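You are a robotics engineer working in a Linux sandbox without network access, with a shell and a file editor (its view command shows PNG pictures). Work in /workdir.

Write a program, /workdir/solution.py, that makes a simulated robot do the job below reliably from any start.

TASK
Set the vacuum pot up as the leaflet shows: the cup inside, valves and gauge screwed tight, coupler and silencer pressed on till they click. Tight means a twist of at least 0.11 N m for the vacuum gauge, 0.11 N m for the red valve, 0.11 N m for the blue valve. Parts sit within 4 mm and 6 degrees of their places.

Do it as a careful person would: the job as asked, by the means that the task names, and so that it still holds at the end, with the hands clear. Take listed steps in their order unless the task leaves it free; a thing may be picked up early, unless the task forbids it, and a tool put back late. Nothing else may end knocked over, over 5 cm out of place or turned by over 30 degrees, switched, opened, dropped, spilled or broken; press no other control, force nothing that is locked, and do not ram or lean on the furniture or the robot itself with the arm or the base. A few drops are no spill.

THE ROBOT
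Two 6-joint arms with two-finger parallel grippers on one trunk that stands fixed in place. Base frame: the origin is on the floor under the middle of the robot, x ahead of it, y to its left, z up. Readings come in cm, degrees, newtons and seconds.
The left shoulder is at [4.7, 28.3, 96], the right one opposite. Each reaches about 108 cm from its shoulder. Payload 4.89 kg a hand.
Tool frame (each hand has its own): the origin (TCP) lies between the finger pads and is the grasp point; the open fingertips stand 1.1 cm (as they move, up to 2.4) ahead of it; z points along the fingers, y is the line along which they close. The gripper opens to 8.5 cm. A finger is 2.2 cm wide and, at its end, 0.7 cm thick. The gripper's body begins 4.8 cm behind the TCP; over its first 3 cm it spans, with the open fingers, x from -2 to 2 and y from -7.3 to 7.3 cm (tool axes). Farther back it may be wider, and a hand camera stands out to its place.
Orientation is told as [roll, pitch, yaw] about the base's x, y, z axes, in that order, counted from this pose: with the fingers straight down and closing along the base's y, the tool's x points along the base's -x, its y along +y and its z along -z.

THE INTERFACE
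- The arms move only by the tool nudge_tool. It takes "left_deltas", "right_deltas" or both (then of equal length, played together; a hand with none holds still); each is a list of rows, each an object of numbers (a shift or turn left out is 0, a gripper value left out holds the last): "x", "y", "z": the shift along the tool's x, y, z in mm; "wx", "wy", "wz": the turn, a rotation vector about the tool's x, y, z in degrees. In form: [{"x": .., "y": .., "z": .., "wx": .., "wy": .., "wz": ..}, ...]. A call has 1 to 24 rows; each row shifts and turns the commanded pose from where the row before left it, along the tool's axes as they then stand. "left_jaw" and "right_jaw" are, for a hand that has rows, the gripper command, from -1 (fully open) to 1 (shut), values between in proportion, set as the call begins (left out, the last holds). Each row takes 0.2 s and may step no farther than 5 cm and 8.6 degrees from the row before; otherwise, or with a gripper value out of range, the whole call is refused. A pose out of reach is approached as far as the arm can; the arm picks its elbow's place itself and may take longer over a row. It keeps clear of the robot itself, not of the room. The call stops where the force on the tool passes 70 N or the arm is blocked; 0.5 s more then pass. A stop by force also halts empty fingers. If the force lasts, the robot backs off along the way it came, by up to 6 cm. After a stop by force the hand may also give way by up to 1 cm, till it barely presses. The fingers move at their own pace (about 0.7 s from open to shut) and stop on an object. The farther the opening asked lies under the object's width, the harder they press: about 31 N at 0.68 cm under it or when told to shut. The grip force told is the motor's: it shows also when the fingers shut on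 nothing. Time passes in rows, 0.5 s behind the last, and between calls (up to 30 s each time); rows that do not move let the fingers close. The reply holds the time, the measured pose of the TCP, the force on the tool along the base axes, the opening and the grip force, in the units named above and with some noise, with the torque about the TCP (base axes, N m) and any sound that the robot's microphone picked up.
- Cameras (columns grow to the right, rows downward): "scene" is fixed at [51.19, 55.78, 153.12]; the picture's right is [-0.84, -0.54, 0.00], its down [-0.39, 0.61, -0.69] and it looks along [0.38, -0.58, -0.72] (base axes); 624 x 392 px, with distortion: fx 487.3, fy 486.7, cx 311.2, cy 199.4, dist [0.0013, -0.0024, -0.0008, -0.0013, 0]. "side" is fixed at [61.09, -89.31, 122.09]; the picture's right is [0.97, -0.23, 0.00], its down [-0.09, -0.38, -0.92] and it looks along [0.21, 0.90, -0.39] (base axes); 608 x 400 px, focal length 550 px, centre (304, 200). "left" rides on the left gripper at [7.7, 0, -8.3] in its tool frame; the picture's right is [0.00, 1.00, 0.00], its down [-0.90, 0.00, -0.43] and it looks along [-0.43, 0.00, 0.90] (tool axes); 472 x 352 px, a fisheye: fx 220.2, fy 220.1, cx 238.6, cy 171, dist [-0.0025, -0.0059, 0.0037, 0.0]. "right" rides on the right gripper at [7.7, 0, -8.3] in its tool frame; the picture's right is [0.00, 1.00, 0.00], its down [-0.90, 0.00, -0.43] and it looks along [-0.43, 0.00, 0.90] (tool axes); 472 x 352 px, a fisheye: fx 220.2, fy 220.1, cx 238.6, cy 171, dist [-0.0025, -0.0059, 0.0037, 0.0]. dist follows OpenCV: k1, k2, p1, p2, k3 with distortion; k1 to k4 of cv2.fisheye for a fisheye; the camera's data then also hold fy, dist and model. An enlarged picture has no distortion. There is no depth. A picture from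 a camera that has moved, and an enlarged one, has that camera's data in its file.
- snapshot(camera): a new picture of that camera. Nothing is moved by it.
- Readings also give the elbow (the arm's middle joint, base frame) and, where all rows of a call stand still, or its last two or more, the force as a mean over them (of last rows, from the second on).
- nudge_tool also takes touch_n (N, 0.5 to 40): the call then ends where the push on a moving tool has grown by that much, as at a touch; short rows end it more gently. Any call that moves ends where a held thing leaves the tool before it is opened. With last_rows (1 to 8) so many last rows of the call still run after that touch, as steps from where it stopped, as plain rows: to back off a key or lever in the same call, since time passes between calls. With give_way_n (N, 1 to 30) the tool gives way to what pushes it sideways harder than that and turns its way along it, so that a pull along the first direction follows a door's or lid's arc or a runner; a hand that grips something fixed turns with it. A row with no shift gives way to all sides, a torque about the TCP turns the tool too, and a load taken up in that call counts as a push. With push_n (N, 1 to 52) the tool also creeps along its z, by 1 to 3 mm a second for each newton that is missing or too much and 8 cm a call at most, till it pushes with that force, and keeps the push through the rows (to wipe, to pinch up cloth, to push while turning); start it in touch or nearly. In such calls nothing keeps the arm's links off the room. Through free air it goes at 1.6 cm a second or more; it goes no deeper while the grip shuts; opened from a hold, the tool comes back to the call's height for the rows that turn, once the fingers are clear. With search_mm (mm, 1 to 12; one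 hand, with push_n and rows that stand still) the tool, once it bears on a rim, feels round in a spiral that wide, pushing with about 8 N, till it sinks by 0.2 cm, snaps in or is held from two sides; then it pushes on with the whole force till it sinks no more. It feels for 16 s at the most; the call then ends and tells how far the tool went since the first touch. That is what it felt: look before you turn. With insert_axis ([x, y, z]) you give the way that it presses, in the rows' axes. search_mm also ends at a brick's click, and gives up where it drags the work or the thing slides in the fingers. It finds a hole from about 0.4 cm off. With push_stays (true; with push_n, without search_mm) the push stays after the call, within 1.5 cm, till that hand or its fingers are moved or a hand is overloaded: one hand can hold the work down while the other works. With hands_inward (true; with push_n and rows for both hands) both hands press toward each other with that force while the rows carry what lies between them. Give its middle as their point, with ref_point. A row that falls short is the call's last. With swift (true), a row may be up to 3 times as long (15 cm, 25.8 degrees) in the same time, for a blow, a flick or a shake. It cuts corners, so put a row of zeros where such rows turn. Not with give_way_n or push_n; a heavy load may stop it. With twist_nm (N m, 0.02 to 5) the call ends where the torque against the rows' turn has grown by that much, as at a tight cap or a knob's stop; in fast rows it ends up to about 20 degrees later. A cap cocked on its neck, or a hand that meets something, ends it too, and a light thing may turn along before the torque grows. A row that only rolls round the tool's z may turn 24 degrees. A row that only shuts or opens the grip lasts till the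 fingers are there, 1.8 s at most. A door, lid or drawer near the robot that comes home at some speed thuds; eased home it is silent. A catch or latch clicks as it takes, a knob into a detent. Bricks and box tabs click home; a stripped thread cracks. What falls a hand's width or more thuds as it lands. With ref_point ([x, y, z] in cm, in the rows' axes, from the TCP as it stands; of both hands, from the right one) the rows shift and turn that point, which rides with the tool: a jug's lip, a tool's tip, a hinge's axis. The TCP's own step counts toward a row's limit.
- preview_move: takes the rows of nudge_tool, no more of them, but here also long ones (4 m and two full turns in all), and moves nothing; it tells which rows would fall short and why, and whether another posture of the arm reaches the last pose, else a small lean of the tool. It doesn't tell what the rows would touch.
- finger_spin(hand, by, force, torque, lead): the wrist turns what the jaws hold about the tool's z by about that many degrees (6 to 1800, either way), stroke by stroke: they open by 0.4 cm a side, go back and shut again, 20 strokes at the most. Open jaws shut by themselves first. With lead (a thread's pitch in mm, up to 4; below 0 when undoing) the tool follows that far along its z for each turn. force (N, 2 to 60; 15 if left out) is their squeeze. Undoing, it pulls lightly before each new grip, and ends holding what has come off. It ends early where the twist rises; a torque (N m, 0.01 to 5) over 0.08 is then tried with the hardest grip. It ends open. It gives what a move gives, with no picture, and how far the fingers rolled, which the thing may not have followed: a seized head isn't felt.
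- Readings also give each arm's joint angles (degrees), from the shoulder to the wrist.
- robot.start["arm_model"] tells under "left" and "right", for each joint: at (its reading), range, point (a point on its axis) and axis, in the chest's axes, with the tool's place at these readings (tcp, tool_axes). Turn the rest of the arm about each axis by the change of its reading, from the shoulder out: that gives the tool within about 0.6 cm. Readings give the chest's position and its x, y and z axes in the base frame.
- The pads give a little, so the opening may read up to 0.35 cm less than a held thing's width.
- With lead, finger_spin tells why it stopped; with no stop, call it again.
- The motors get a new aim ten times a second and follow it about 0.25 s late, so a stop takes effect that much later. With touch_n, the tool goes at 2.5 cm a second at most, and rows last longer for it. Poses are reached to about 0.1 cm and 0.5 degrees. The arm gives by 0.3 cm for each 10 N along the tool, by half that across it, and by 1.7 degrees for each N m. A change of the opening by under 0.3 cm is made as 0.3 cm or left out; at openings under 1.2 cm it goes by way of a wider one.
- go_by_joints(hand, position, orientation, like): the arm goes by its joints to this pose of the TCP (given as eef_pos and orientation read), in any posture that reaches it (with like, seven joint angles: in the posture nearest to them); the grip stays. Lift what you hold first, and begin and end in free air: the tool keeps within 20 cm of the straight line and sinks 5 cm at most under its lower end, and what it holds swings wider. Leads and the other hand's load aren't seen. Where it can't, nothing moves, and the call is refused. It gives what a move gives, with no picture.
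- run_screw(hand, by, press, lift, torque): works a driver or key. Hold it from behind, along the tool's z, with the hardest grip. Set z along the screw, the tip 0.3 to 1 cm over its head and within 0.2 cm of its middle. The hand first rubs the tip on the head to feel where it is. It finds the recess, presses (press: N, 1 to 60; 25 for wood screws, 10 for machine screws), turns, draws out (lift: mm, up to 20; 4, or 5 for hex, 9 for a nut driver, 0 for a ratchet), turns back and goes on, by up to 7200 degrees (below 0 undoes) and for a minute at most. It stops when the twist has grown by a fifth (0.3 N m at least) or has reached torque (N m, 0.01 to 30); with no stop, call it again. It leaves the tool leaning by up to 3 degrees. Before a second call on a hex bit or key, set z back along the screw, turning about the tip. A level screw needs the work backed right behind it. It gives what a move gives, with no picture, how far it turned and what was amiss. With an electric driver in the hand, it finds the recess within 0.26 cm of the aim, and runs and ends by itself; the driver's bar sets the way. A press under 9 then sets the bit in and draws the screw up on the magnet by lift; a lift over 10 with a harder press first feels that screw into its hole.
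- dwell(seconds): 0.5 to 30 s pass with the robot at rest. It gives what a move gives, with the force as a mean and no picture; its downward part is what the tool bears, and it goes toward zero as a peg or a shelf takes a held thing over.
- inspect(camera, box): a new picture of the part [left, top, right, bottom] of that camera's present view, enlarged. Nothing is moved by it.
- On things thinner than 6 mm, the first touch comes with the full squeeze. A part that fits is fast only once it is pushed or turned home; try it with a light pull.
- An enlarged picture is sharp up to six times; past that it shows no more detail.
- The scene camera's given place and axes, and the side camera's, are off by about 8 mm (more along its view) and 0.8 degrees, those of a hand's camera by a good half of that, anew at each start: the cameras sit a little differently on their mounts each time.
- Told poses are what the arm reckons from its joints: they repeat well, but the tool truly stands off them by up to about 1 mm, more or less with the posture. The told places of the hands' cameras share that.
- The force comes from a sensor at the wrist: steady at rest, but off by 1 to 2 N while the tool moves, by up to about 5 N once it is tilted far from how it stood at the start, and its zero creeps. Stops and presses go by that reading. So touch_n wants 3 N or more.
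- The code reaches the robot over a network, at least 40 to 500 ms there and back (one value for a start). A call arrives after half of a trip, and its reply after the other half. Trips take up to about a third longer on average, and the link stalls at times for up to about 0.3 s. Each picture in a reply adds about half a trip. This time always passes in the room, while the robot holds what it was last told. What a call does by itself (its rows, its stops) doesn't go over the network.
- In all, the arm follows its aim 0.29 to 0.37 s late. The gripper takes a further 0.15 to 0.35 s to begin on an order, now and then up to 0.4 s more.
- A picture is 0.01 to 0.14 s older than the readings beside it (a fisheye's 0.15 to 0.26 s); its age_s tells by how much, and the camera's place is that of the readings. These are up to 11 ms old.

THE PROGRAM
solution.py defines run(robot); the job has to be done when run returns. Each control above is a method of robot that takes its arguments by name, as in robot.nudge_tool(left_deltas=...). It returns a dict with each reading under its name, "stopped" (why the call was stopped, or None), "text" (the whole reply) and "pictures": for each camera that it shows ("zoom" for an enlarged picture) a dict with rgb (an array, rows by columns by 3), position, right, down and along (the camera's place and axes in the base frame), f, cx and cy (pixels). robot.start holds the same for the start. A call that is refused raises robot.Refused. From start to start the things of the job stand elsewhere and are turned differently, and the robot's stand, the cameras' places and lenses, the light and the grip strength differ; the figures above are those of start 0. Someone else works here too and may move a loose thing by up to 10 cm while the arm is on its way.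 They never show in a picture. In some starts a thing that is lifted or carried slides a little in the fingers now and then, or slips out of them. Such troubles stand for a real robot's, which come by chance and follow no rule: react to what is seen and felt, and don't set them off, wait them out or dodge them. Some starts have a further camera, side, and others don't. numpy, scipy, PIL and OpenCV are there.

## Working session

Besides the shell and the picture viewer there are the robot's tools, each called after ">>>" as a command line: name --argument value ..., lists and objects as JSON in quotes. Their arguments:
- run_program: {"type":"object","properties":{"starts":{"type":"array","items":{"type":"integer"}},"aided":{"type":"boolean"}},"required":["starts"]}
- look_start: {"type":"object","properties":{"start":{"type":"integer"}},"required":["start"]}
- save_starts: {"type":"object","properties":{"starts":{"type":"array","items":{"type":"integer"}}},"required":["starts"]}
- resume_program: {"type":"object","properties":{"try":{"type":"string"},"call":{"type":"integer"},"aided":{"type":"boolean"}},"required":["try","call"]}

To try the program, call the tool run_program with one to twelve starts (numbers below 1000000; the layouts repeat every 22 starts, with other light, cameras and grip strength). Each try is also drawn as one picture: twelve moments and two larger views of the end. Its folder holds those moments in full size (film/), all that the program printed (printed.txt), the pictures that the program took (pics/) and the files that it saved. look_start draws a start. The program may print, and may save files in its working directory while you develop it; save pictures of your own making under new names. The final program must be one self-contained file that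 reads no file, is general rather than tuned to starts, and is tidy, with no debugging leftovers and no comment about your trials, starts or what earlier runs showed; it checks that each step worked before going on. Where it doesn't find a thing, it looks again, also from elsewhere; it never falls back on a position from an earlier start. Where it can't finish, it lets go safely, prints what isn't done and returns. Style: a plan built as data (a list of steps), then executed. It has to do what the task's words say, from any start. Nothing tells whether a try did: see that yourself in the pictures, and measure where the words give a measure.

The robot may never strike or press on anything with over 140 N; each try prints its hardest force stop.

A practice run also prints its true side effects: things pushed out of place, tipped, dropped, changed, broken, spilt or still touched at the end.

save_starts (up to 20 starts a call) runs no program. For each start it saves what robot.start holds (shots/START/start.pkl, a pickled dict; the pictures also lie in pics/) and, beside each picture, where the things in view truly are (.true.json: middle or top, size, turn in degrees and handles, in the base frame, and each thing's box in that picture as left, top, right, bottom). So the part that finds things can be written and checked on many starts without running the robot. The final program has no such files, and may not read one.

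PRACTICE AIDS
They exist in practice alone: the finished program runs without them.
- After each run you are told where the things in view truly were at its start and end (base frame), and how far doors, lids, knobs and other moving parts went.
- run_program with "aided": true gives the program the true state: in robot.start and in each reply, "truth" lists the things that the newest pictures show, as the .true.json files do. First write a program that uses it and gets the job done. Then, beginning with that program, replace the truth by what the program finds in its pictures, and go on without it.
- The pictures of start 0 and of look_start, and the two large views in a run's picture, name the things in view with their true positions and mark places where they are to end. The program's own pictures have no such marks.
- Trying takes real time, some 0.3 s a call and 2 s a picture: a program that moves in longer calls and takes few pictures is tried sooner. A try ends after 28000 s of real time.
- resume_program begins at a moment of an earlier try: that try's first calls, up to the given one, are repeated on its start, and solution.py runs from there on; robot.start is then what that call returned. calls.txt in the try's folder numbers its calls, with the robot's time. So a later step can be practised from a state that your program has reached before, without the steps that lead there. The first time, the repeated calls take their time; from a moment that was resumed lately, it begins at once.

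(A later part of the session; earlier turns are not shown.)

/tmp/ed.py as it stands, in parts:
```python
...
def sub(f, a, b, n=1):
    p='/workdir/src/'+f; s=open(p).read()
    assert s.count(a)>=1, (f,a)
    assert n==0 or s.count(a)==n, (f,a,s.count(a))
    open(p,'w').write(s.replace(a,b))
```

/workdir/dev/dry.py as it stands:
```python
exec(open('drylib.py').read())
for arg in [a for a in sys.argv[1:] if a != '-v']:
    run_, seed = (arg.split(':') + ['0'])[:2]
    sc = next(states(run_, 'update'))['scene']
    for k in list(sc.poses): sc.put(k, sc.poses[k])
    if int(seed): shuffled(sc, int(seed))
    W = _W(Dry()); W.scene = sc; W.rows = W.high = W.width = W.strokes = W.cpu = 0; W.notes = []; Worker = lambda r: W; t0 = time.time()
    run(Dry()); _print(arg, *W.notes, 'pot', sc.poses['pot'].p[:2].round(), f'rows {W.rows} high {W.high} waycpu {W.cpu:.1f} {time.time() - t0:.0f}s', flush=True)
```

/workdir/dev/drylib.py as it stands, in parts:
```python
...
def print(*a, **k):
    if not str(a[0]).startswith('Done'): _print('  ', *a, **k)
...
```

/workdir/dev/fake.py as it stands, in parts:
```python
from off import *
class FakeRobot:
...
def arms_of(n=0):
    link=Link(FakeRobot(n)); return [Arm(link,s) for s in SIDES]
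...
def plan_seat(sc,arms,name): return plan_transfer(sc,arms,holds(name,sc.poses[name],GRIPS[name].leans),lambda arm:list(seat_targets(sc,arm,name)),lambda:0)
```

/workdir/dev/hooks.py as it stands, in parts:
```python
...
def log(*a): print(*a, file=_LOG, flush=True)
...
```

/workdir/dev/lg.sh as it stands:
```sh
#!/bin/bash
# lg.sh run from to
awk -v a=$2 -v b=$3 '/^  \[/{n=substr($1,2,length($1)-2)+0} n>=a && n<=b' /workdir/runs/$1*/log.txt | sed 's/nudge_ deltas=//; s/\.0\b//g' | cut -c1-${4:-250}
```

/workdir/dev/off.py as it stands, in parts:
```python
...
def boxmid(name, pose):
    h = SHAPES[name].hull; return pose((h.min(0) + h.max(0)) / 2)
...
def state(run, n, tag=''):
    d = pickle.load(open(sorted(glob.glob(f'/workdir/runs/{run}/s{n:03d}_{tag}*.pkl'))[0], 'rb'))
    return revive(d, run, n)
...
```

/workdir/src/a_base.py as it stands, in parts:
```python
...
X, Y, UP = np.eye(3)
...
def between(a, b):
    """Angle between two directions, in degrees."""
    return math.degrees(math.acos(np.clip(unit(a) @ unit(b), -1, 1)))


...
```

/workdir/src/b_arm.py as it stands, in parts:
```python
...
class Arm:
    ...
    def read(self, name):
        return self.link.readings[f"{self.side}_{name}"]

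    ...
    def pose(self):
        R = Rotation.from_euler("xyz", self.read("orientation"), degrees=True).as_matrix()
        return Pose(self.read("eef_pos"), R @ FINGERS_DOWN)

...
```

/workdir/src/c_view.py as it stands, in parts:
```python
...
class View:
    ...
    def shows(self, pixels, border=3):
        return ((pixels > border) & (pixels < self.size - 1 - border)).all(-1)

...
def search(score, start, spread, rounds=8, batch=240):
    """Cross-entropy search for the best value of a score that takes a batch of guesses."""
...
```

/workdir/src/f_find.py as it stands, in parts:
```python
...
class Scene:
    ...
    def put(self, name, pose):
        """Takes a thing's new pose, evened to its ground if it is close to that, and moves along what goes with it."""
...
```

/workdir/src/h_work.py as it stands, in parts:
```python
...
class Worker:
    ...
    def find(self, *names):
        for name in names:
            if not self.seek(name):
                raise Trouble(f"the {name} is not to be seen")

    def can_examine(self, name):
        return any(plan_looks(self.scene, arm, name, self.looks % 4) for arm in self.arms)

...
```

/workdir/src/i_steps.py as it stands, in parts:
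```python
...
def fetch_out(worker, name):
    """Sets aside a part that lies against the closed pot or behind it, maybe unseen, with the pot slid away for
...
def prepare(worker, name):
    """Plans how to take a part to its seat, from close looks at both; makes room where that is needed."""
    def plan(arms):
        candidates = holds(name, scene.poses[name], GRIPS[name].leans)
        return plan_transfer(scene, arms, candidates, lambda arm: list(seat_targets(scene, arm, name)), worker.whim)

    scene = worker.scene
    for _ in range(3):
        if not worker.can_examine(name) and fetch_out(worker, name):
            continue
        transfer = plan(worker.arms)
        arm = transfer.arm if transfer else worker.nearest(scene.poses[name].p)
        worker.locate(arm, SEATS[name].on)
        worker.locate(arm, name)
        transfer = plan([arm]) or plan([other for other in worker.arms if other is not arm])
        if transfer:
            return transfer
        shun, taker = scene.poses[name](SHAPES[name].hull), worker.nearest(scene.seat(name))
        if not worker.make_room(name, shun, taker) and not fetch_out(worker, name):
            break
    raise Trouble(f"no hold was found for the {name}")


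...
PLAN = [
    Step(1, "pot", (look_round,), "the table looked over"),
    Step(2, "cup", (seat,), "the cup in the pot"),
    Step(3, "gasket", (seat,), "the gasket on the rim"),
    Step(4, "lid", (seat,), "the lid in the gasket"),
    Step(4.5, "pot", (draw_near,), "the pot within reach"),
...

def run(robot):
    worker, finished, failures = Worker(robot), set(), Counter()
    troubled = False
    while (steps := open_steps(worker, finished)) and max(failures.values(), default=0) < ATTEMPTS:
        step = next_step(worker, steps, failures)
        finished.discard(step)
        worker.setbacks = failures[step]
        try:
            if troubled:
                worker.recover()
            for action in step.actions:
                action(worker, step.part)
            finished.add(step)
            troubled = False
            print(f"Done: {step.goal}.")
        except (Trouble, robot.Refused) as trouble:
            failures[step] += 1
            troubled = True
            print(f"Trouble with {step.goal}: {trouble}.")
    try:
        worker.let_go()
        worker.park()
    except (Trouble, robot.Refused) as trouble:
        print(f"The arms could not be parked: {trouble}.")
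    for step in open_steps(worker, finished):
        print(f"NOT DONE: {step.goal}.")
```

```bash
cd /workdir/dev; grep -il "crack" ../runs/0[23]*/log.txt; ./lg.sh 030_start66 284 298 175 | sed 's/nudge_ //'; echo; for s in 43 70 74 80 81 85 66 68; do echo "== $s"; grep "TROUBLE\|DISAGREE\|INHAND [^0]\|INHAND 0.[1-9]\|search_mm\|PLAN.*NONE\|out of reach" ../runs/030_start$s/log.txt | cut -c1-110 | uniq -w 14 -c; done; ./lg.sh 030_start68 296 330 150 | sed 's/nudge_ //' | tail -24
```

```text
  [284] 751.4 R right=24 twist_nm=0.05 [82.27, -17.3, 90.04] [0, 0.2, -106.1] F [0.6, 0.8, 4.8] M [-0.11, 0.08, 0.02] w 1.96 35.7 | 
  [285] 753.4 R right=1 jaw=-0.01 [82.27, -17.3, 90.05] [0, 0.2, -106.3] F [0.3, 0.7, 0.3] M [-0.09, 0.04, -0.01] w 4.35 0.1 | 
  [286] 759.1 R right=24 [82.3, -17.3, 89.89] [0.2, 0, 74] F [0.5, 0.7, 0] M [-0.09, 0.06, -0.02] w 4.35 0 | 
  [287] 760.3 R right=2 [82.3, -17.3, 89.89] [0.2, 0, 73.9] F [0.5, 0.5, 0.2] M [-0.05, 0.07, -0.02] w 4.35 0.1 | 
  [288] 762.6 R right=1 jaw=1 [82.29, -17.3, 89.89] [0.2, 0, 73.9] F [-0.2, 0.7, 0.3] M [-0.08, 0.03, -0.02] w 2.04 35.9 | 
  [289] 771.5 R right=24 twist_nm=0.05 [82.27, -17.33, 89.84] [0.1, 0.1, -106] F [0.7, 0.7, 0.2] M [-0.08, 0.1, 0.01] w 2.04 35.9 | 
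  [290] 773.1 R right=1 jaw=-0.01 [82.27, -17.33, 89.84] [0.1, 0.1, -106] F [0.7, 0.6, 0.2] M [-0.06, 0.09, -0.01] w 4.32 0.1 | 
  [291] 778.7 R right=24 [82.3, -17.36, 90.11] [0, 0, 74] F [0.4, 0.3, 0.2] M [-0.04, 0.06, -0.01] w 4.32 0 | 
  [292] 779.9 R right=2 [82.3, -17.36, 90.12] [0, 0, 74] F [0.4, 0.4, 0.2] M [-0.04, 0.04, -0.01] w 4.32 0 | 
  [293] 781.5 R right=1 jaw=1 [82.27, -17.34, 90.13] [-0.1, 0, 74] F [0.3, 0.5, 0.2] M [-0.02, 0.05, -0.03] w 1.92 36.4 | 
  [294] 788.8 R right=24 twist_nm=0.05 [82.27, -17.31, 90.1] [-0.1, -0.1, -84.1] F [0.5, 0.7, -0.3] M [-0.05, 0.06, -0.09] w 1.92 35.3 | stopped in row 23 (right hand):
  [295] 790.2 R right=3 [82.27, -17.31, 90.1] [-0.1, -0.1, -86.4] F [0.3, 0.4, -0.2] M [-0.04, 0.06, 0.08] w 1.92 35.9 | 
  [296] 791.6 R right=3 [82.27, -17.31, 90.1] [-0.1, -0.1, -89.4] F [0.5, 0.5, 0.3] M [-0.05, 0.06, 0.09] w 1.92 36.2 | 
  [297] 793 R right=3 [82.27, -17.3, 90.1] [-0.1, -0.1, -92.3] F [0.3, 0.6, 0.5] M [-0.05, 0.04, 0.11] w 1.92 35.5 | 
  [298] 794.5 R right=3 [82.27, -17.3, 90.1] [-0.1, -0.1, -95.4] F [0.2, 0.6, 0] M [-0.06, 0.05, 0.15] w 1.92 36.2 | 

== 43
== 70
      1 TROUBLE the red valve slipped out of the fingers @ check_load<move<travel<insert<<genexpr><seat
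      3 PLAN red valve NONE 1s
      1 INHAND 0.4414426756100043 before coupler [87.41 14.76 94.04] t0 | after coupler [87.41 14.8  94.19] t7 v509
      2 TROUBLE the silencer has moved @ confirm<pick<seat<run<run
== 74
      1   [180] 459.0 L nudge_ left=3 push_n=8 search_mm=5 [89.23, 32.21, 89.34] [0.5, -55.6, 2.7] F [1.0, 3.4, 5.2] M
      1 TROUBLE the coupler slipped out of the fingers @ check_load<move<pick<seat<run<run
      1 TROUBLE the silencer slipped out of the fingers @ check_load<move<travel<insert<<genexpr><seat
      2 PLAN silencer NONE 1s
== 80
      1 INHAND 0.2257618560207264 before gauge [88.12 29.28 90.34] t0 | after gauge [88.24 29.26 90.53] t0 v365
== 81
      1 TROUBLE the lid slipped out of the fingers @ check_load<move<pick<seat<run<run
== 85
      1 TROUBLE the gasket has moved @ confirm<pick<seat<run<run
      1   [293] 765.5 L nudge_ left=3 push_n=8 search_mm=5 [80.14, 25.14, 87.52] [0.5, -75.3, -10.5] F [-2.5, 0.5, 2.3
== 66
== 68
      1 INHAND 0.6727848672776644 before cup [ 86.43 -14.75  86.87] t0 | after cup [ 86.41 -14.74  87.53] t0 v062
      3 PLAN blue valve NONE 0s
  [305] 727.9 L left=5 [77.23, -21.61, 88.92] [-0.6, -75.1, -25.9] F [2.6, -2.7, -2.9] M [-0.09, -0.37, 0.16] w 4.04 0.1 | 
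  [306] 730.5 L left=9 [76.42, -22.87, 96.37] [0, -27.5, -16.2] F [1.6, -2.6, -1.4] M [0.26, 0.07, 0.14] w 4.04 0 | 
  [307] 732 L left=1 jaw=-1 [76.43, -22.87, 96.37] [0, -27.5, -16.2] F [1.5, -2.7, -1.6] M [0.28, 0.05, 0.15] w 8.52 0 | 
  [310] 734.8 L left=9 [79.71, -18.87, 96.42] [0, -27.4, -66] F [2.1, -1.6, -2.3] M [0.08, 0.17, -0.07] w 8.52 0.1 | 
EXAMINE lid [ 86.68 -24.28  84.6 ] t0 0.62+0.81 moved 0.08 v308 v311
EXAMINE blue valve [ 82.38 -24.23  87.58] t0 0.48+0.81 moved 0.06 v309 v312
  [313] 746.8 L left=20 [48.2, 52.53, 105.1] [0.1, -0.2, -0.3] F [1, -1.4, -1] M [0.19, 0.14, 0.01] w 8.52 0.1 | 
  [314] 748.9 R right=1 jaw=-0.01 [47.96, -52.29, 104.98] [0, 0.1, -0.1] F [0.4, -0.3, 0.3] M [0.01, 0.06, 0.01] w 4.28 0.1 | 
  [315] 752.3 R right=13 [82.14, -24.39, 93.78] [-0.1, 0, 41.9] F [0.1, -0.4, 0] M [0.03, 0.02, -0.01] w 4.28 0 | 
  [316] 755.4 R right=12 touch_n=5 [82.18, -24.4, 89.86] [-0.1, 0, 41.9] F [0.6, 0, 0.4] M [-0.01, 0.09, 0] w 4.28 0 | 
  [317] 756.7 R right=3 [82.19, -24.4, 89.88] [-0.1, -0.1, 41.9] F [0.5, -0.2, 0.2] M [0, 0.06, 0] w 4.28 0.1 | 
  [318] 758.2 R right=1 jaw=1 [82.17, -24.38, 89.88] [0, 0, 42] F [-0.6, 1, 0.9] M [0.03, 0.07, -0.02] w 2.2 41.7 | 
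  [319] 764.5 R right=24 twist_nm=0.05 [82.18, -24.36, 89.87] [-0.2, 0.1, -59.8] F [0.1, 0.5, 0.8] M [-0.01, -0.02, -0.04] w 2.16 41.2 | stoppe
  [320] 765.8 R right=3 [82.18, -24.36, 89.87] [-0.2, 0.1, -62.6] F [0.5, -0.2, 0.5] M [0.01, 0.08, 0.02] w 2.16 41.7 | 
  [321] 767 R right=3 [82.18, -24.36, 89.87] [-0.2, 0.1, -65.7] F [0.2, -0.4, 0.5] M [0.06, 0.03, 0.02] w 2.16 41.8 | 
  [322] 768.4 R right=3 [82.18, -24.36, 89.87] [-0.2, 0.1, -68.9] F [0.6, -0.2, 0.4] M [0.01, 0.09, 0] w 2.16 42 | 
  [323] 769.6 R right=3 [82.18, -24.36, 89.87] [-0.2, 0.1, -71.6] F [0.4, -0.3, 0.4] M [0.02, 0.05, -0.01] w 2.16 41.9 | 
  [324] 770.9 R right=3 [82.18, -24.36, 89.87] [-0.2, 0.1, -74.8] F [0.1, -0.2, 0.6] M [0.02, 0.02, 0.01] w 2.16 41.7 | 
  [325] 772.2 R right=3 [82.18, -24.36, 89.87] [-0.2, 0.1, -77.9] F [0, -0.2, 0.4] M [0.02, 0, 0.01] w 2.16 41.7 | 
  [326] 773.5 R right=3 [82.18, -24.36, 89.87] [-0.2, 0.2, -80.6] F [0.1, -0.1, 0.3] M [0.03, 0.04, 0] w 2.16 41.8 | 
  [327] 774.8 R right=3 [82.18, -24.36, 89.87] [-0.2, 0.2, -83.8] F [0.2, 0, 0.6] M [-0.03, 0.01, -0.01] w 2.16 41.2 | 
  [328] 776.1 R right=3 [82.18, -24.36, 89.87] [-0.2, 0.2, -86.5] F [0.5, 0.1, 0.3] M [-0.01, 0.07, 0.03] w 2.16 42.2 | 
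  [329] 777.4 R right=3 [82.18, -24.36, 89.87] [-0.2, 0.2, -89.7] F [0.1, -0.1, 0.6] M [0, 0.01, 0.02] w 2.16 42 | 
  [330] 778.6 R right=3 [82.18, -24.36, 89.87] [-0.2, 0.2, -92.6] F [0.4, 0, 0.7] M [0, 0.07, 0.01] w 2.16 41.2 | 
```

View /workdir/runs/030_start43/film.png

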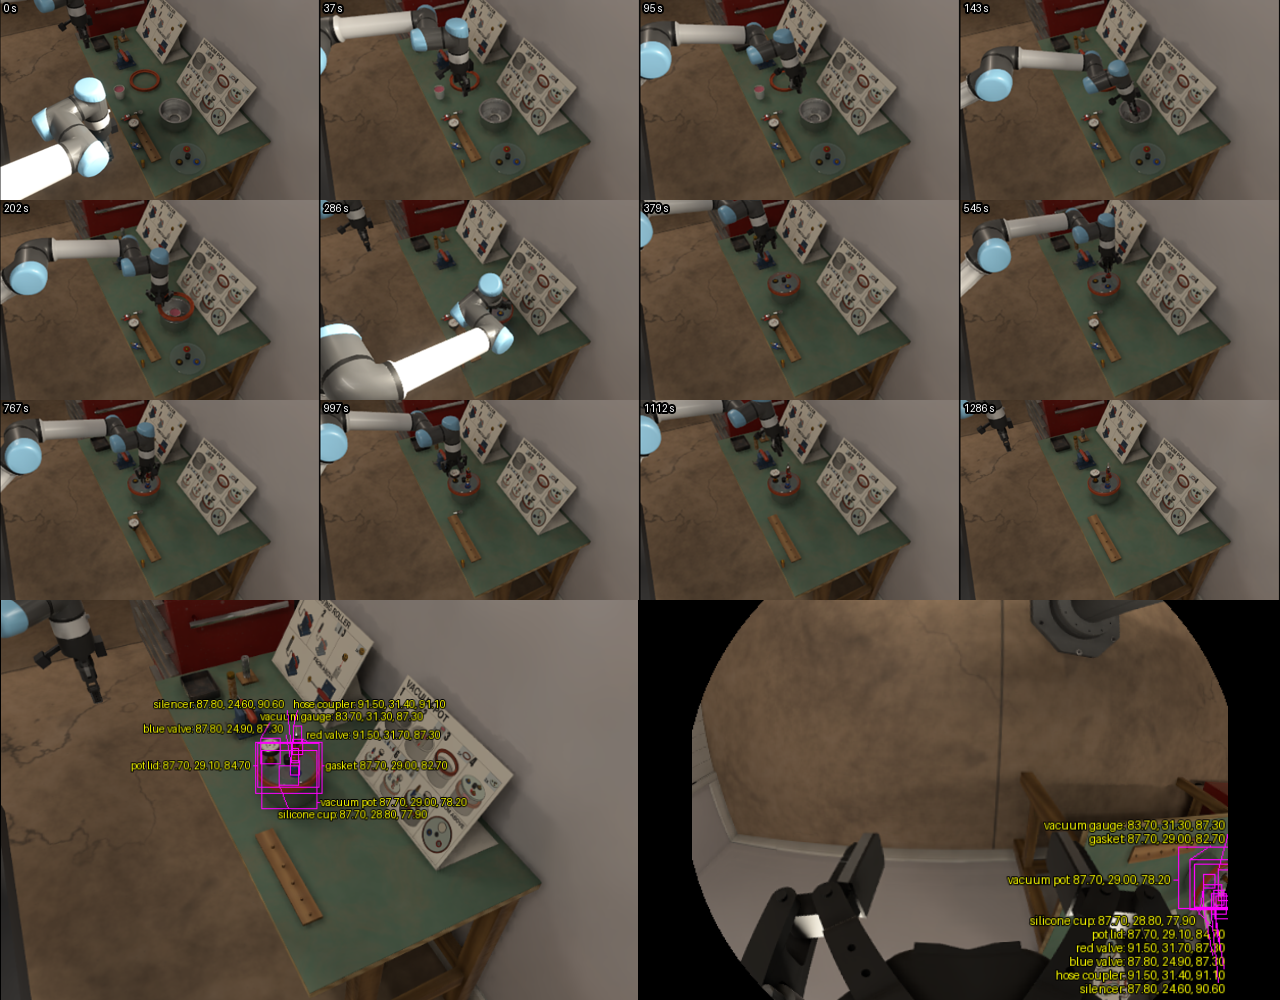

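```bash
cd /workdir/dev; ./lg.sh 030_start66 298 302 150 | sed 's/nudge_ //'; python - <<'E'
import glob,re
for f in sorted(glob.glob('/workdir/runs/0[23][09]_*/log.txt'))[-14:]:
    L=[l for l in open(f).read().split('\n')]; out=[]
    for i,l in enumerate(L):
        if 'twist_nm' in l and 'stopped' in l:
            M=lambda s: float(re.search(r' M \[.*?, .*?, (.*?)\]',s).group(1)); seq=[M(L[i-1]),M(l)]; j=i+1
            while '=3 [' in L[j]: seq.append(M(L[j])); j+=1
            if max(seq)-seq[0]>0.2: out.append(' '.join('%d'%round(100*(x-seq[0])) for x in seq[1:][-7:])+' >%d'%round(100*(M(L[j])-seq[0])))
    if out: print(f.split('/')[-2],' | '.join(out))
E
```

```text
  [298] 794.5 R right=3 [82.27, -17.3, 90.1] [-0.1, -0.1, -95.4] F [0.2, 0.6, 0] M [-0.06, 0.05, 0.15] w 1.92 36.2 | 
  [299] 795.9 R right=3 [82.27, -17.3, 90.09] [-0.1, -0.1, -98.2] F [0.7, 0.7, 0.1] M [-0.09, 0.11, 0.15] w 1.92 35.2 | 
  [300] 797.3 R right=3 [82.27, -17.3, 90.09] [-0.1, -0.1, -101.4] F [0.5, 0.6, 0.1] M [-0.08, 0.07, 0.19] w 1.92 36.1 | 
  [301] 798.8 R right=3 [82.28, -17.31, 90.09] [-0.1, -0.1, -104.1] F [0.2, 0.4, 0] M [-0.05, 0.03, 0.13] w 1.92 35.5 | 
  [302] 800.2 R right=3 [82.28, -17.29, 90.09] [-0.1, 0, -107] F [0.6, 1.7, 0.4] M [-0.11, 0.09, 0.2] w 1.92 35.7 | 
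029_start57 10 17 15 19 18 15 30 >1 | 9 11 12 14 16 17 28 >-4 | 12 10 12 15 18 18 29 >-2 | -23 16 50 >-3
029_start61 10 12 12 18 19 21 24 >5 | -17 21 22 30 >2 | 11 14 18 18 17 22 34 >1
029_start62 13 14 17 17 19 19 24 >1 | 11 15 19 17 19 19 26 >4 | 11 11 14 16 16 15 37 >-3
030_start43 13 13 19 20 19 23 30 >2 | 14 15 16 16 20 19 32 >0 | 10 14 16 18 19 18 27 >0
030_start66 8 12 12 17 18 17 24 >0 | 14 18 18 22 16 23 47 >2 | 14 16 19 20 21 22 34 >1
030_start68 -18 16 17 15 19 30 >-2 | 15 19 18 19 22 18 33 >-2 | 10 14 16 14 19 17 30 >-2
030_start70 14 17 18 19 19 22 25 >0 | 12 13 16 20 19 20 32 >0 | 12 15 18 18 20 20 27 >-1
030_start74 9 10 17 17 20 20 28 >0 | 13 13 13 16 18 19 30 >-1 | 11 14 17 17 20 19 32 >0
030_start80 14 16 17 20 19 19 26 >2 | 15 16 15 16 18 20 26 >2 | 10 12 13 15 18 19 35 >-2
030_start81 11 13 15 18 19 15 26 >-1 | 7 8 14 13 16 14 26 >-3 | 12 13 17 19 20 21 34 >1
030_start85 10 13 16 18 17 19 25 >0 | 13 14 14 17 19 19 27 >-2 | 10 14 15 18 20 19 35 >-1
```

```bash
cd /workdir/dev; export OMP_NUM_THREADS=1; python - <<'E'
from ed import sub
sub('i_steps.py','''        if not worker.can_examine(name) and fetch_out(worker, name):
            continue
''','''        if not worker.can_examine(name):
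            fetch_out(worker, name)
            worker.find(name)
''')
sub('i_steps.py','''def run(robot):
    worker,''','''def run(robot):
    """Works through the plan. Whatever goes wrong in a step, the hands are freed, the table is looked over
    and the step is tried anew."""
    worker,''')
sub('i_steps.py','''        except (Trouble, robot.Refused) as trouble:
            failures''','''        except Exception as trouble:
            failures''')
sub('i_steps.py','''    except (Trouble, robot.Refused) as trouble:
        print(f"The arms''','''    except Exception as trouble:
        print(f"The arms''')
p='/workdir/src/a_base.py'; s=open(p).read()
open(p,'w').write('''"""Sets up the vacuum pot as its leaflet shows.

The things are found by fitting their shapes to pictures from the hand cameras. PLAN, at the end, lists the steps;
run() works through them and checks each by sight, force or sound before it goes on.
"""
'''+s)
E
cat > y.py <<'E'
exec(open('off.py').read())
for n in (273,292):
    d=state('024_start17',n,'update'); sc=d['scene']; sc.centre=sc.poses['pot'].p-8*X; sc.poses.pop('lid',None)
    s=sc.search('lid',d['V']); print(n,s.pose and (boxmid('lid',s.pose),between(s.pose.axis,UP)),s.worth,d['truth']['pot lid']['centre'])
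    if s.pose:
        exec(open('fake.py').read().replace('from off import *', '')); sc.put('lid',s.pose); T=plan_seat(sc,arms_of(),'lid'); print(T and T.cost)
E
python y.py; grep -n '#\|"""' ../src/d_shape.py | cut -c1-150
```

```text
273 (array([79.93 , -7.079, 80.329]), 38.64998516754112) 1.518140554067581 [79.9, -7.0, 80.4]
1.4045893965758502
292 (array([79.909, -7.057, 80.339]), 38.741915321133476) 1.5223928947297747 [79.9, -7.0, 80.4]
1.4033383207927903
3:# ---------------------------------------------------------------- shapes (cm; z is a thing's axis)
5:# Colour: middle and half-width of log(red / green), log(blue / green) and log(brightness / table's).
28:    """Points spread evenly over the unit square, as two columns."""
34:    """Signed distance of points from a polygon."""
44:    """A solid of revolution. profile: its corners (radius, height, colour of the face that follows),
45:    outwards along the bottom and then upwards; rims: the corners that show as edges."""
85:    """A convex polygon (anticlockwise) drawn out from one height to another."""
126:    """A thing's solid, with spots on its skin to compare with pictures.
128:    keyed: whether a turn about its axis shows. stress: colours that count for more."""
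162:    """How far points are from the nearest of the (shape, pose) pairs, up to GAP_CAP."""
173:    """Which of the points the eye sees past the solids."""
231:# The fingers' frame: its x is the tool's y, its y the tool's z.
```

```bash
cd /workdir; ls; ls src; cat src/[a-y]_*.py > solution.py; python -c "import runpy; runpy.run_path('solution.py')" && echo ok; wc -l solution.py; awk 'length>120' solution.py | wc -l; grep -n "open(\|imwrite\|pickle\|\.save(\|truth" solution.py
```

```text
dev
pics
runs
shots
solution.py
src
start0
a_base.py
b_arm.py
c_view.py
d_shape.py
e_fit.py
f_find.py
g_plan.py
h_work.py
i_steps.py
ok
2327 solution.py
0
```

```bash
cd /workdir/dev; time OMP_NUM_THREADS=1 python dry.py 025_start23 2>&1 | tail -30
```

```text
   The red valve took a twist of 0.30 N m.
   The blue valve took a twist of 0.30 N m.
   The gauge took a twist of 0.30 N m.
025_start23 cupR0.8(14) gasL1.7(22) lidR1.0(15) [lid [-4. 32.]  12s] [lid [-4. 32.]  11s] redL0.8(21) bluR1.2(7) gauL0.4(15) couR1.7(12) silR2.2(13) pot [86. 32.] rows 2246 high 253 waycpu 0.3 81s
real	1m22.402s
user	1m22.208s
sys	0m0.136s
```

>>> run_program --starts '[110,111,112,113,114,115]'

```text
start 110: the program ran to its end; ended at 1575 s after 592 calls; force stops 0; side effects: none; picture: runs/031_start110/film.png
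truly, at the start (base frame, cm): vacuum pot middle [94.4, -8.1, 78.2], turned 49.0 degrees; silicone cup middle [72.9, 21.2, 77.0], turned 102.0 degrees; gasket middle [88.6, 19.0, 74.9], turned -84.0 degrees; pot lid middle [94.1, -31.5, 75.8], turned 5.0 degrees; red valve middle [70.5, -6.1, 75.2], turned -161.0 degrees; blue valve middle [71.0, 10.8, 75.0], turned 170.0 degrees; vacuum gauge middle [76.9, 2.4, 77.6], turned -69.0 degrees; hose coupler middle [75.3, -29.8, 75.0], turned -14.0 degrees; silencer middle [78.1, -31.6, 74.8], turned -57.0 degrees; fittings board middle [75.3, -12.0, 74.9], turned -90.0 degrees
truly, at the end (base frame, cm): vacuum pot middle [86.5, -19.4, 78.2], turned 48.0 degrees; silicone cup middle [86.7, -19.3, 77.9], turned 100.0 degrees; gasket middle [86.5, -19.4, 82.7], turned -90.0 degrees; pot lid middle [86.4, -19.5, 84.7], turned -27.0 degrees; red valve middle [89.1, -23.3, 87.3], turned 72.0 degrees; blue valve middle [82.0, -19.5, 87.3], turned 156.0 degrees; vacuum gauge middle [88.4, -15.5, 87.3], turned -77.0 degrees; hose coupler middle [88.9, -23.2, 91.1], turned -169.0 degrees; silencer middle [81.9, -19.7, 90.6], turned 92.0 degrees; thumb nut middle [87.5, 57.0, 85.3], turned -90.0 degrees
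Done: the table looked over.
Done: the cup in the pot.
Done: the gasket on the rim.
Done: the lid in the gasket.
Done: the pot within reach.
The red valve took a twist of 0.39 N m.
Done: the red valve tight on the red stud.
The blue valve took a twist of 0.29 N m.
Done: the blue valve tight on the blue stud.
The gauge took a twist of 0.29 N m.
Done: the gauge tight on the black stud.
Done: the coupler clicked onto the red valve.
The gauge took a twist of 0.57 N m.
Done: the gauge tight on the black stud.
Done: the silencer clicked onto the blue valve.

start 111: the program ran to its end; ended at 1572 s after 580 calls; force stops 0; side effects: none; picture: runs/031_start111/film.png
truly, at the start (base frame, cm): vacuum pot middle [90.0, -0.4, 78.2], turned -97.0 degrees; silicone cup middle [75.6, 16.8, 77.0], turned -89.0 degrees; gasket middle [93.9, 24.2, 74.9], turned -96.0 degrees; pot lid middle [90.3, -21.6, 75.8], turned -84.0 degrees; red valve middle [74.9, 22.1, 75.0], turned -19.0 degrees; blue valve middle [76.4, -12.4, 75.9], turned 83.0 degrees; vacuum gauge middle [70.9, 10.6, 75.9], turned 174.0 degrees; hose coupler middle [70.7, -27.5, 75.0], turned 137.0 degrees; silencer middle [69.4, -10.8, 74.8], turned 135.0 degrees; fittings board middle [75.3, -7.0, 74.9], turned -90.0 degrees
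truly, at the end (base frame, cm): vacuum pot middle [87.0, 31.2, 78.2], turned -98.0 degrees; silicone cup middle [87.0, 31.1, 77.9], turned -89.0 degrees; gasket middle [87.0, 31.4, 82.7], turned -98.0 degrees; pot lid middle [86.9, 31.5, 84.7], turned -27.0 degrees; red valve middle [89.6, 28.0, 87.3], turned 153.0 degrees; blue valve middle [82.3, 31.4, 87.3], turned -146.0 degrees; vacuum gauge middle [89.0, 35.5, 87.3], turned -136.0 degrees; hose coupler middle [89.4, 27.7, 91.1], turned 85.0 degrees; silencer middle [82.5, 31.2, 90.6], turned 91.0 degrees
Done: the table looked over.
Done: the cup in the pot.
Done: the gasket on the rim.
Done: the lid in the gasket.
Done: the pot within reach.
The red valve took a twist of 0.31 N m.
Done: the red valve tight on the red stud.
The blue valve took a twist of 0.26 N m.
Done: the blue valve tight on the blue stud.
Trouble with the gauge tight on the black stud: the gauge slipped out of the fingers.
The gauge took a twist of 0.30 N m.
Done: the gauge tight on the black stud.
Done: the coupler clicked onto the red valve.
Done: the silencer clicked onto the blue valve.

start 112: the program ran to its end; ended at 2971 s after 1205 calls; force stops 0; side effects: vp gauge on the floor; picture: runs/031_start112/film.png
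truly, at the start (base frame, cm): vacuum pot middle [86.3, -14.7, 78.2], turned -90.0 degrees; silicone cup middle [78.6, 0.6, 77.0], turned -48.0 degrees; gasket middle [86.4, 18.9, 74.9], turned -104.0 degrees; pot lid middle [89.1, -33.3, 75.8], turned -86.0 degrees; red valve middle [68.7, 15.7, 75.0], turned -179.0 degrees; blue valve middle [89.7, 4.8, 75.0], turned 84.0 degrees; vacuum gauge middle [74.3, -36.4, 76.7], turned -13.0 degrees; hose coupler middle [74.4, -17.5, 75.2], turned 18.0 degrees; silencer middle [66.0, 2.0, 74.8], turned 55.0 degrees; fittings board middle [70.3, -17.0, 74.9], turned -90.0 degrees; thumb nut middle [82.5, 52.0, 85.3], turned -90.0 degrees; clogged roller middle [82.5, 52.0, 80.7], turned -90.0 degrees
truly, at the end (base frame, cm): vacuum pot middle [84.4, 17.3, 78.2], turned -85.0 degrees; silicone cup middle [84.5, 17.2, 77.9], turned -44.0 degrees; gasket middle [84.4, 17.4, 82.7], turned -100.0 degrees; pot lid middle [84.4, 17.6, 84.7], turned -28.0 degrees; red valve middle [87.1, 13.9, 87.3], turned 119.0 degrees; blue valve middle [80.1, 17.6, 87.3], turned 135.0 degrees; vacuum gauge middle [78.0, -64.2, 2.7], turned 166.0 degrees; hose coupler middle [74.4, -17.4, 75.2], turned 22.0 degrees; silencer middle [66.0, 2.0, 74.8], turned 55.0 degrees; thumb nut middle [82.5, 52.0, 85.3], turned -90.0 degrees; scrap tray middle [75.0, 64.0, 75.6], turned -90.0 degrees; clogged roller middle [82.5, 52.0, 80.7], turned -90.0 degrees
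Done: the table looked over.
Trouble with the cup in the pot: the cup slipped out of the fingers.
Done: the cup in the pot.
Done: the gasket on the rim.
Done: the lid in the gasket.
Done: the pot within reach.
The red valve took a twist of 0.30 N m.
Done: the red valve tight on the red stud.
The blue valve took a twist of 0.38 N m.
Done: the blue valve tight on the blue stud.
Trouble with the gauge tight on the black stud: the gauge slipped out of the fingers.
Trouble with the gauge tight on the black stud: the gauge is not to be seen.
Trouble with the gauge tight on the black stud: the gauge is not to be seen.
Trouble with the gauge tight on the black stud: the gauge is not to be seen.
Trouble with the gauge tight on the black stud: the gauge is not to be seen.
Trouble with the gauge tight on the black stud: the gauge is not to be seen.
NOT DONE: the gauge tight on the black stud.
NOT DONE: the silencer clicked onto the blue valve.
NOT DONE: the coupler clicked onto the red valve.

start 113: the program ran to its end; ended at 1364 s after 494 calls; force stops 0; side effects: none; picture: runs/031_start113/film.png
truly, at the start (base frame, cm): vacuum pot middle [84.4, -3.7, 78.2], turned -87.0 degrees; silicone cup middle [66.8, 6.7, 77.0], turned -137.0 degrees; gasket middle [83.4, 26.4, 74.9], turned -5.0 degrees; pot lid middle [86.3, -29.2, 75.8], turned 75.0 degrees; red valve middle [69.9, -22.9, 76.0], turned 128.0 degrees; blue valve middle [66.0, -33.4, 75.0], turned 98.0 degrees; vacuum gauge middle [66.1, 24.9, 76.7], turned 26.0 degrees; hose coupler middle [64.5, -24.6, 75.2], turned -159.0 degrees; silencer middle [71.2, -17.7, 75.3], turned 97.0 degrees; fittings board middle [67.1, -13.7, 74.9], turned -82.0 degrees; thumb nut middle [77.5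, 57.0, 85.3], turned -90.0 degrees; clogged roller middle [77.5, 57.0, 80.7], turned -90.0 degrees
truly, at the end (base frame, cm): vacuum pot middle [77.7, -1.8, 78.2], turned -87.0 degrees; silicone cup middle [77.8, -1.9, 77.9], turned -138.0 degrees; gasket middle [77.7, -1.7, 82.7], turned -5.0 degrees; pot lid middle [77.5, -1.7, 84.7], turned -21.0 degrees; red valve middle [80.2, -5.0, 87.3], turned -143.0 degrees; blue valve middle [73.1, -2.1, 87.3], turned 176.0 degrees; vacuum gauge middle [79.2, 2.5, 87.3], turned 23.0 degrees; hose coupler middle [80.3, -5.2, 91.1], turned -138.0 degrees; silencer middle [73.1, -2.4, 90.6], turned 102.0 degrees; thumb nut middle [77.5, 57.0, 85.3], turned -90.0 degrees; clogged roller middle [77.5, 57.0, 80.7], turned -90.0 degrees; scrap tray middle [70.0, 69.0, 75.6], turned -90.0 degrees
Done: the table looked over.
Done: the cup in the pot.
Done: the gasket on the rim.
Done: the lid in the gasket.
Done: the pot within reach.
The red valve took a twist of 0.27 N m.
Done: the red valve tight on the red stud.
The blue valve took a twist of 0.26 N m.
Done: the blue valve tight on the blue stud.
The gauge took a twist of 0.56 N m.
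Done: the gauge tight on the black stud.
Done: the coupler clicked onto the red valve.
Done: the silencer clicked onto the blue valve.

start 114: the program ran to its end; ended at 1431 s after 541 calls; force stops 0; side effects: none; picture: runs/031_start114/film.png
truly, at the start (base frame, cm): vacuum pot middle [88.6, -4.8, 78.2], turned -87.0 degrees; silicone cup middle [71.7, 18.2, 77.0], turned -57.0 degrees; gasket middle [89.1, 17.3, 74.9], turned 5.0 degrees; pot lid middle [86.2, -33.5, 75.8], turned 87.0 degrees; red valve middle [67.5, -33.6, 75.0], turned -49.0 degrees; blue valve middle [69.8, -4.6, 75.9], turned 72.0 degrees; vacuum gauge middle [74.3, 3.9, 76.7], turned 35.0 degrees; hose coupler middle [79.7, -20.6, 75.0], turned 57.0 degrees; silencer middle [85.3, -19.4, 74.8], turned 54.0 degrees; fittings board middle [68.6, -10.5, 74.9], turned -84.0 degrees
truly, at the end (base frame, cm): vacuum pot middle [85.0, 18.4, 78.2], turned -88.0 degrees; silicone cup middle [85.0, 18.3, 77.9], turned -58.0 degrees; gasket middle [84.9, 18.3, 82.7], turned 0.0 degrees; pot lid middle [85.0, 18.2, 84.7], turned -23.0 degrees; red valve middle [87.5, 14.8, 87.3], turned -141.0 degrees; blue valve middle [80.7, 17.9, 87.3], turned 144.0 degrees; vacuum gauge middle [86.7, 22.3, 87.3], turned 30.0 degrees; hose coupler middle [87.7, 14.6, 91.1], turned -120.0 degrees; silencer middle [80.5, 17.6, 90.6], turned 118.0 degrees; thumb nut middle [82.5, 57.0, 85.3], turned -90.0 degrees; clogged roller middle [82.5, 57.0, 80.7], turned -90.0 degrees; scrap tray middle [75.0, 69.0, 75.6], turned -90.0 degrees
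Done: the table looked over.
Done: the cup in the pot.
Done: the gasket on the rim.
Done: the lid in the gasket.
Done: the pot within reach.
The red valve took a twist of 0.35 N m.
Done: the red valve tight on the red stud.
Trouble with the blue valve tight on the blue stud: the blue valve slipped out of the fingers.
The gauge took a twist of 0.28 N m.
Done: the gauge tight on the black stud.
The blue valve took a twist of 0.34 N m.
Done: the blue valve tight on the blue stud.
Done: the coupler clicked onto the red valve.
Done: the silencer clicked onto the blue valve.

start 115: the program ran to its end; ended at 1291 s after 516 calls; force stops 0; side effects: none; picture: runs/031_start115/film.png
truly, at the start (base frame, cm): vacuum pot middle [97.0, 3.5, 78.2], turned -83.0 degrees; silicone cup middle [72.3, 25.3, 77.0], turned -134.0 degrees; gasket middle [95.1, 31.0, 74.9], turned -85.0 degrees; pot lid middle [93.6, -18.7, 75.8], turned 44.0 degrees; red valve middle [71.8, 3.2, 75.6], turned 180.0 degrees; blue valve middle [84.1, 13.9, 75.0], turned 19.0 degrees; vacuum gauge middle [73.2, 11.0, 77.6], turned -128.0 degrees; hose coupler middle [79.6, -9.8, 75.0], turned 26.0 degrees; silencer middle [75.6, -22.6, 74.8], turned -96.0 degrees; fittings board middle [75.3, -2.0, 74.9], turned -90.0 degrees; thumb nut middle [87.5, 67.0, 85.3], turned -90.0 degrees
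truly, at the end (base frame, cm): vacuum pot middle [88.1, 38.8, 78.2], turned -83.0 degrees; silicone cup middle [88.2, 38.7, 77.9], turned -133.0 degrees; gasket middle [88.0, 38.9, 82.7], turned -85.0 degrees; pot lid middle [87.9, 38.9, 84.7], turned -19.0 degrees; red valve middle [90.8, 35.8, 87.3], turned -161.0 degrees; blue valve middle [83.5, 38.3, 87.3], turned -180.0 degrees; vacuum gauge middle [89.4, 43.2, 87.3], turned -134.0 degrees; hose coupler middle [90.9, 35.5, 91.1], turned -84.0 degrees; silencer middle [83.5, 38.0, 90.6], turned 107.0 degrees
Done: the table looked over.
Done: the cup in the pot.
Done: the gasket on the rim.
Done: the lid in the gasket.
Done: the pot within reach.
The red valve took a twist of 0.36 N m.
Done: the red valve tight on the red stud.
The blue valve took a twist of 0.27 N m.
Done: the blue valve tight on the blue stud.
The gauge took a twist of 0.55 N m.
Done: the gauge tight on the black stud.
Done: the coupler clicked onto the red valve.
Done: the silencer clicked onto the blue valve.
```

```bash
cd /workdir; ls runs/031_start112 | head; ls runs/031_start112/pics | wc -l; wc -l runs/031_start112/calls.txt; head -c 1500 runs/031_start112/calls.txt; ls runs/031_start112/film
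```

```text
calls.txt
film
film.png
pics
printed.txt
solution.py
1020
1205 runs/031_start112/calls.txt
1 2.6 s nudge_tool
2 4.3 s nudge_tool
3 4.4 s inspect
4 6.2 s nudge_tool
5 6.3 s inspect
6 8.3 s nudge_tool
7 8.5 s inspect
8 8.7 s inspect
9 12.5 s nudge_tool
10 15.5 s nudge_tool
11 15.6 s inspect
12 17.4 s nudge_tool
13 17.5 s inspect
14 19.3 s nudge_tool
15 19.4 s inspect
16 19.6 s inspect
17 22.6 s nudge_tool
18 22.7 s inspect
19 22.9 s inspect
20 24.9 s nudge_tool
21 25.1 s inspect
22 25.3 s inspect
23 27.3 s nudge_tool
24 27.4 s inspect
25 27.6 s inspect
26 30.5 s nudge_tool
27 34.0 s nudge_tool
28 34.1 s inspect
29 34.4 s inspect
30 36.3 s nudge_tool
31 36.5 s inspect
32 36.7 s inspect
33 38.7 s nudge_tool
34 38.8 s inspect
35 39.0 s inspect
36 41.0 s nudge_tool
37 43.2 s nudge_tool
38 48.7 s nudge_tool
39 52.3 s nudge_tool
40 53.6 s nudge_tool
41 56.2 s nudge_tool
42 58.2 s nudge_tool
43 90.5 s nudge_tool
44 93.9 s nudge_tool
45 94.0 s inspect
46 97.2 s nudge_tool
47 97.4 s inspect
48 102.3 s nudge_tool
49 102.5 s inspect
50 105.7 s nudge_tool
51 105.8 s inspect
52 110.3 s nudge_tool
53 113.0 s nudge_tool
54 113.1 s inspect
55 115.4 s nudge_tool
56 117.7 s nudge_tool
57 119.0 s nudge_tool
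58 120.2 s nudge_tool
59 121.9 s nudge_tool
60 123.8 s nudge_tool
61 126.0 s nudge_tool
62 127.5 s nudge_tool
63 127.7 s inspect
64 127.8 s inspect
65 129.7 s nudge_tool
66 129.8 s inspect
67 130.0 s inspect
68 132.0 s nudge_tool
69 132.1 s inspect
70 132.3 s inspect
71 135.5 s nudge_tool
72 139.1 s nudge_tool
73 141.0 s nudge_tool
74 141.2 s inspect
75 141.3 s inspect
76 143.4 s nu00_0s.png
01_49s.png
02_136s.png
03_243s.png
04_402s.png
05_624s.png
06_980s.png
07_1257s.png
08_1578s.png
09_2011s.png
10_2472s.png
11_2971s.png
```

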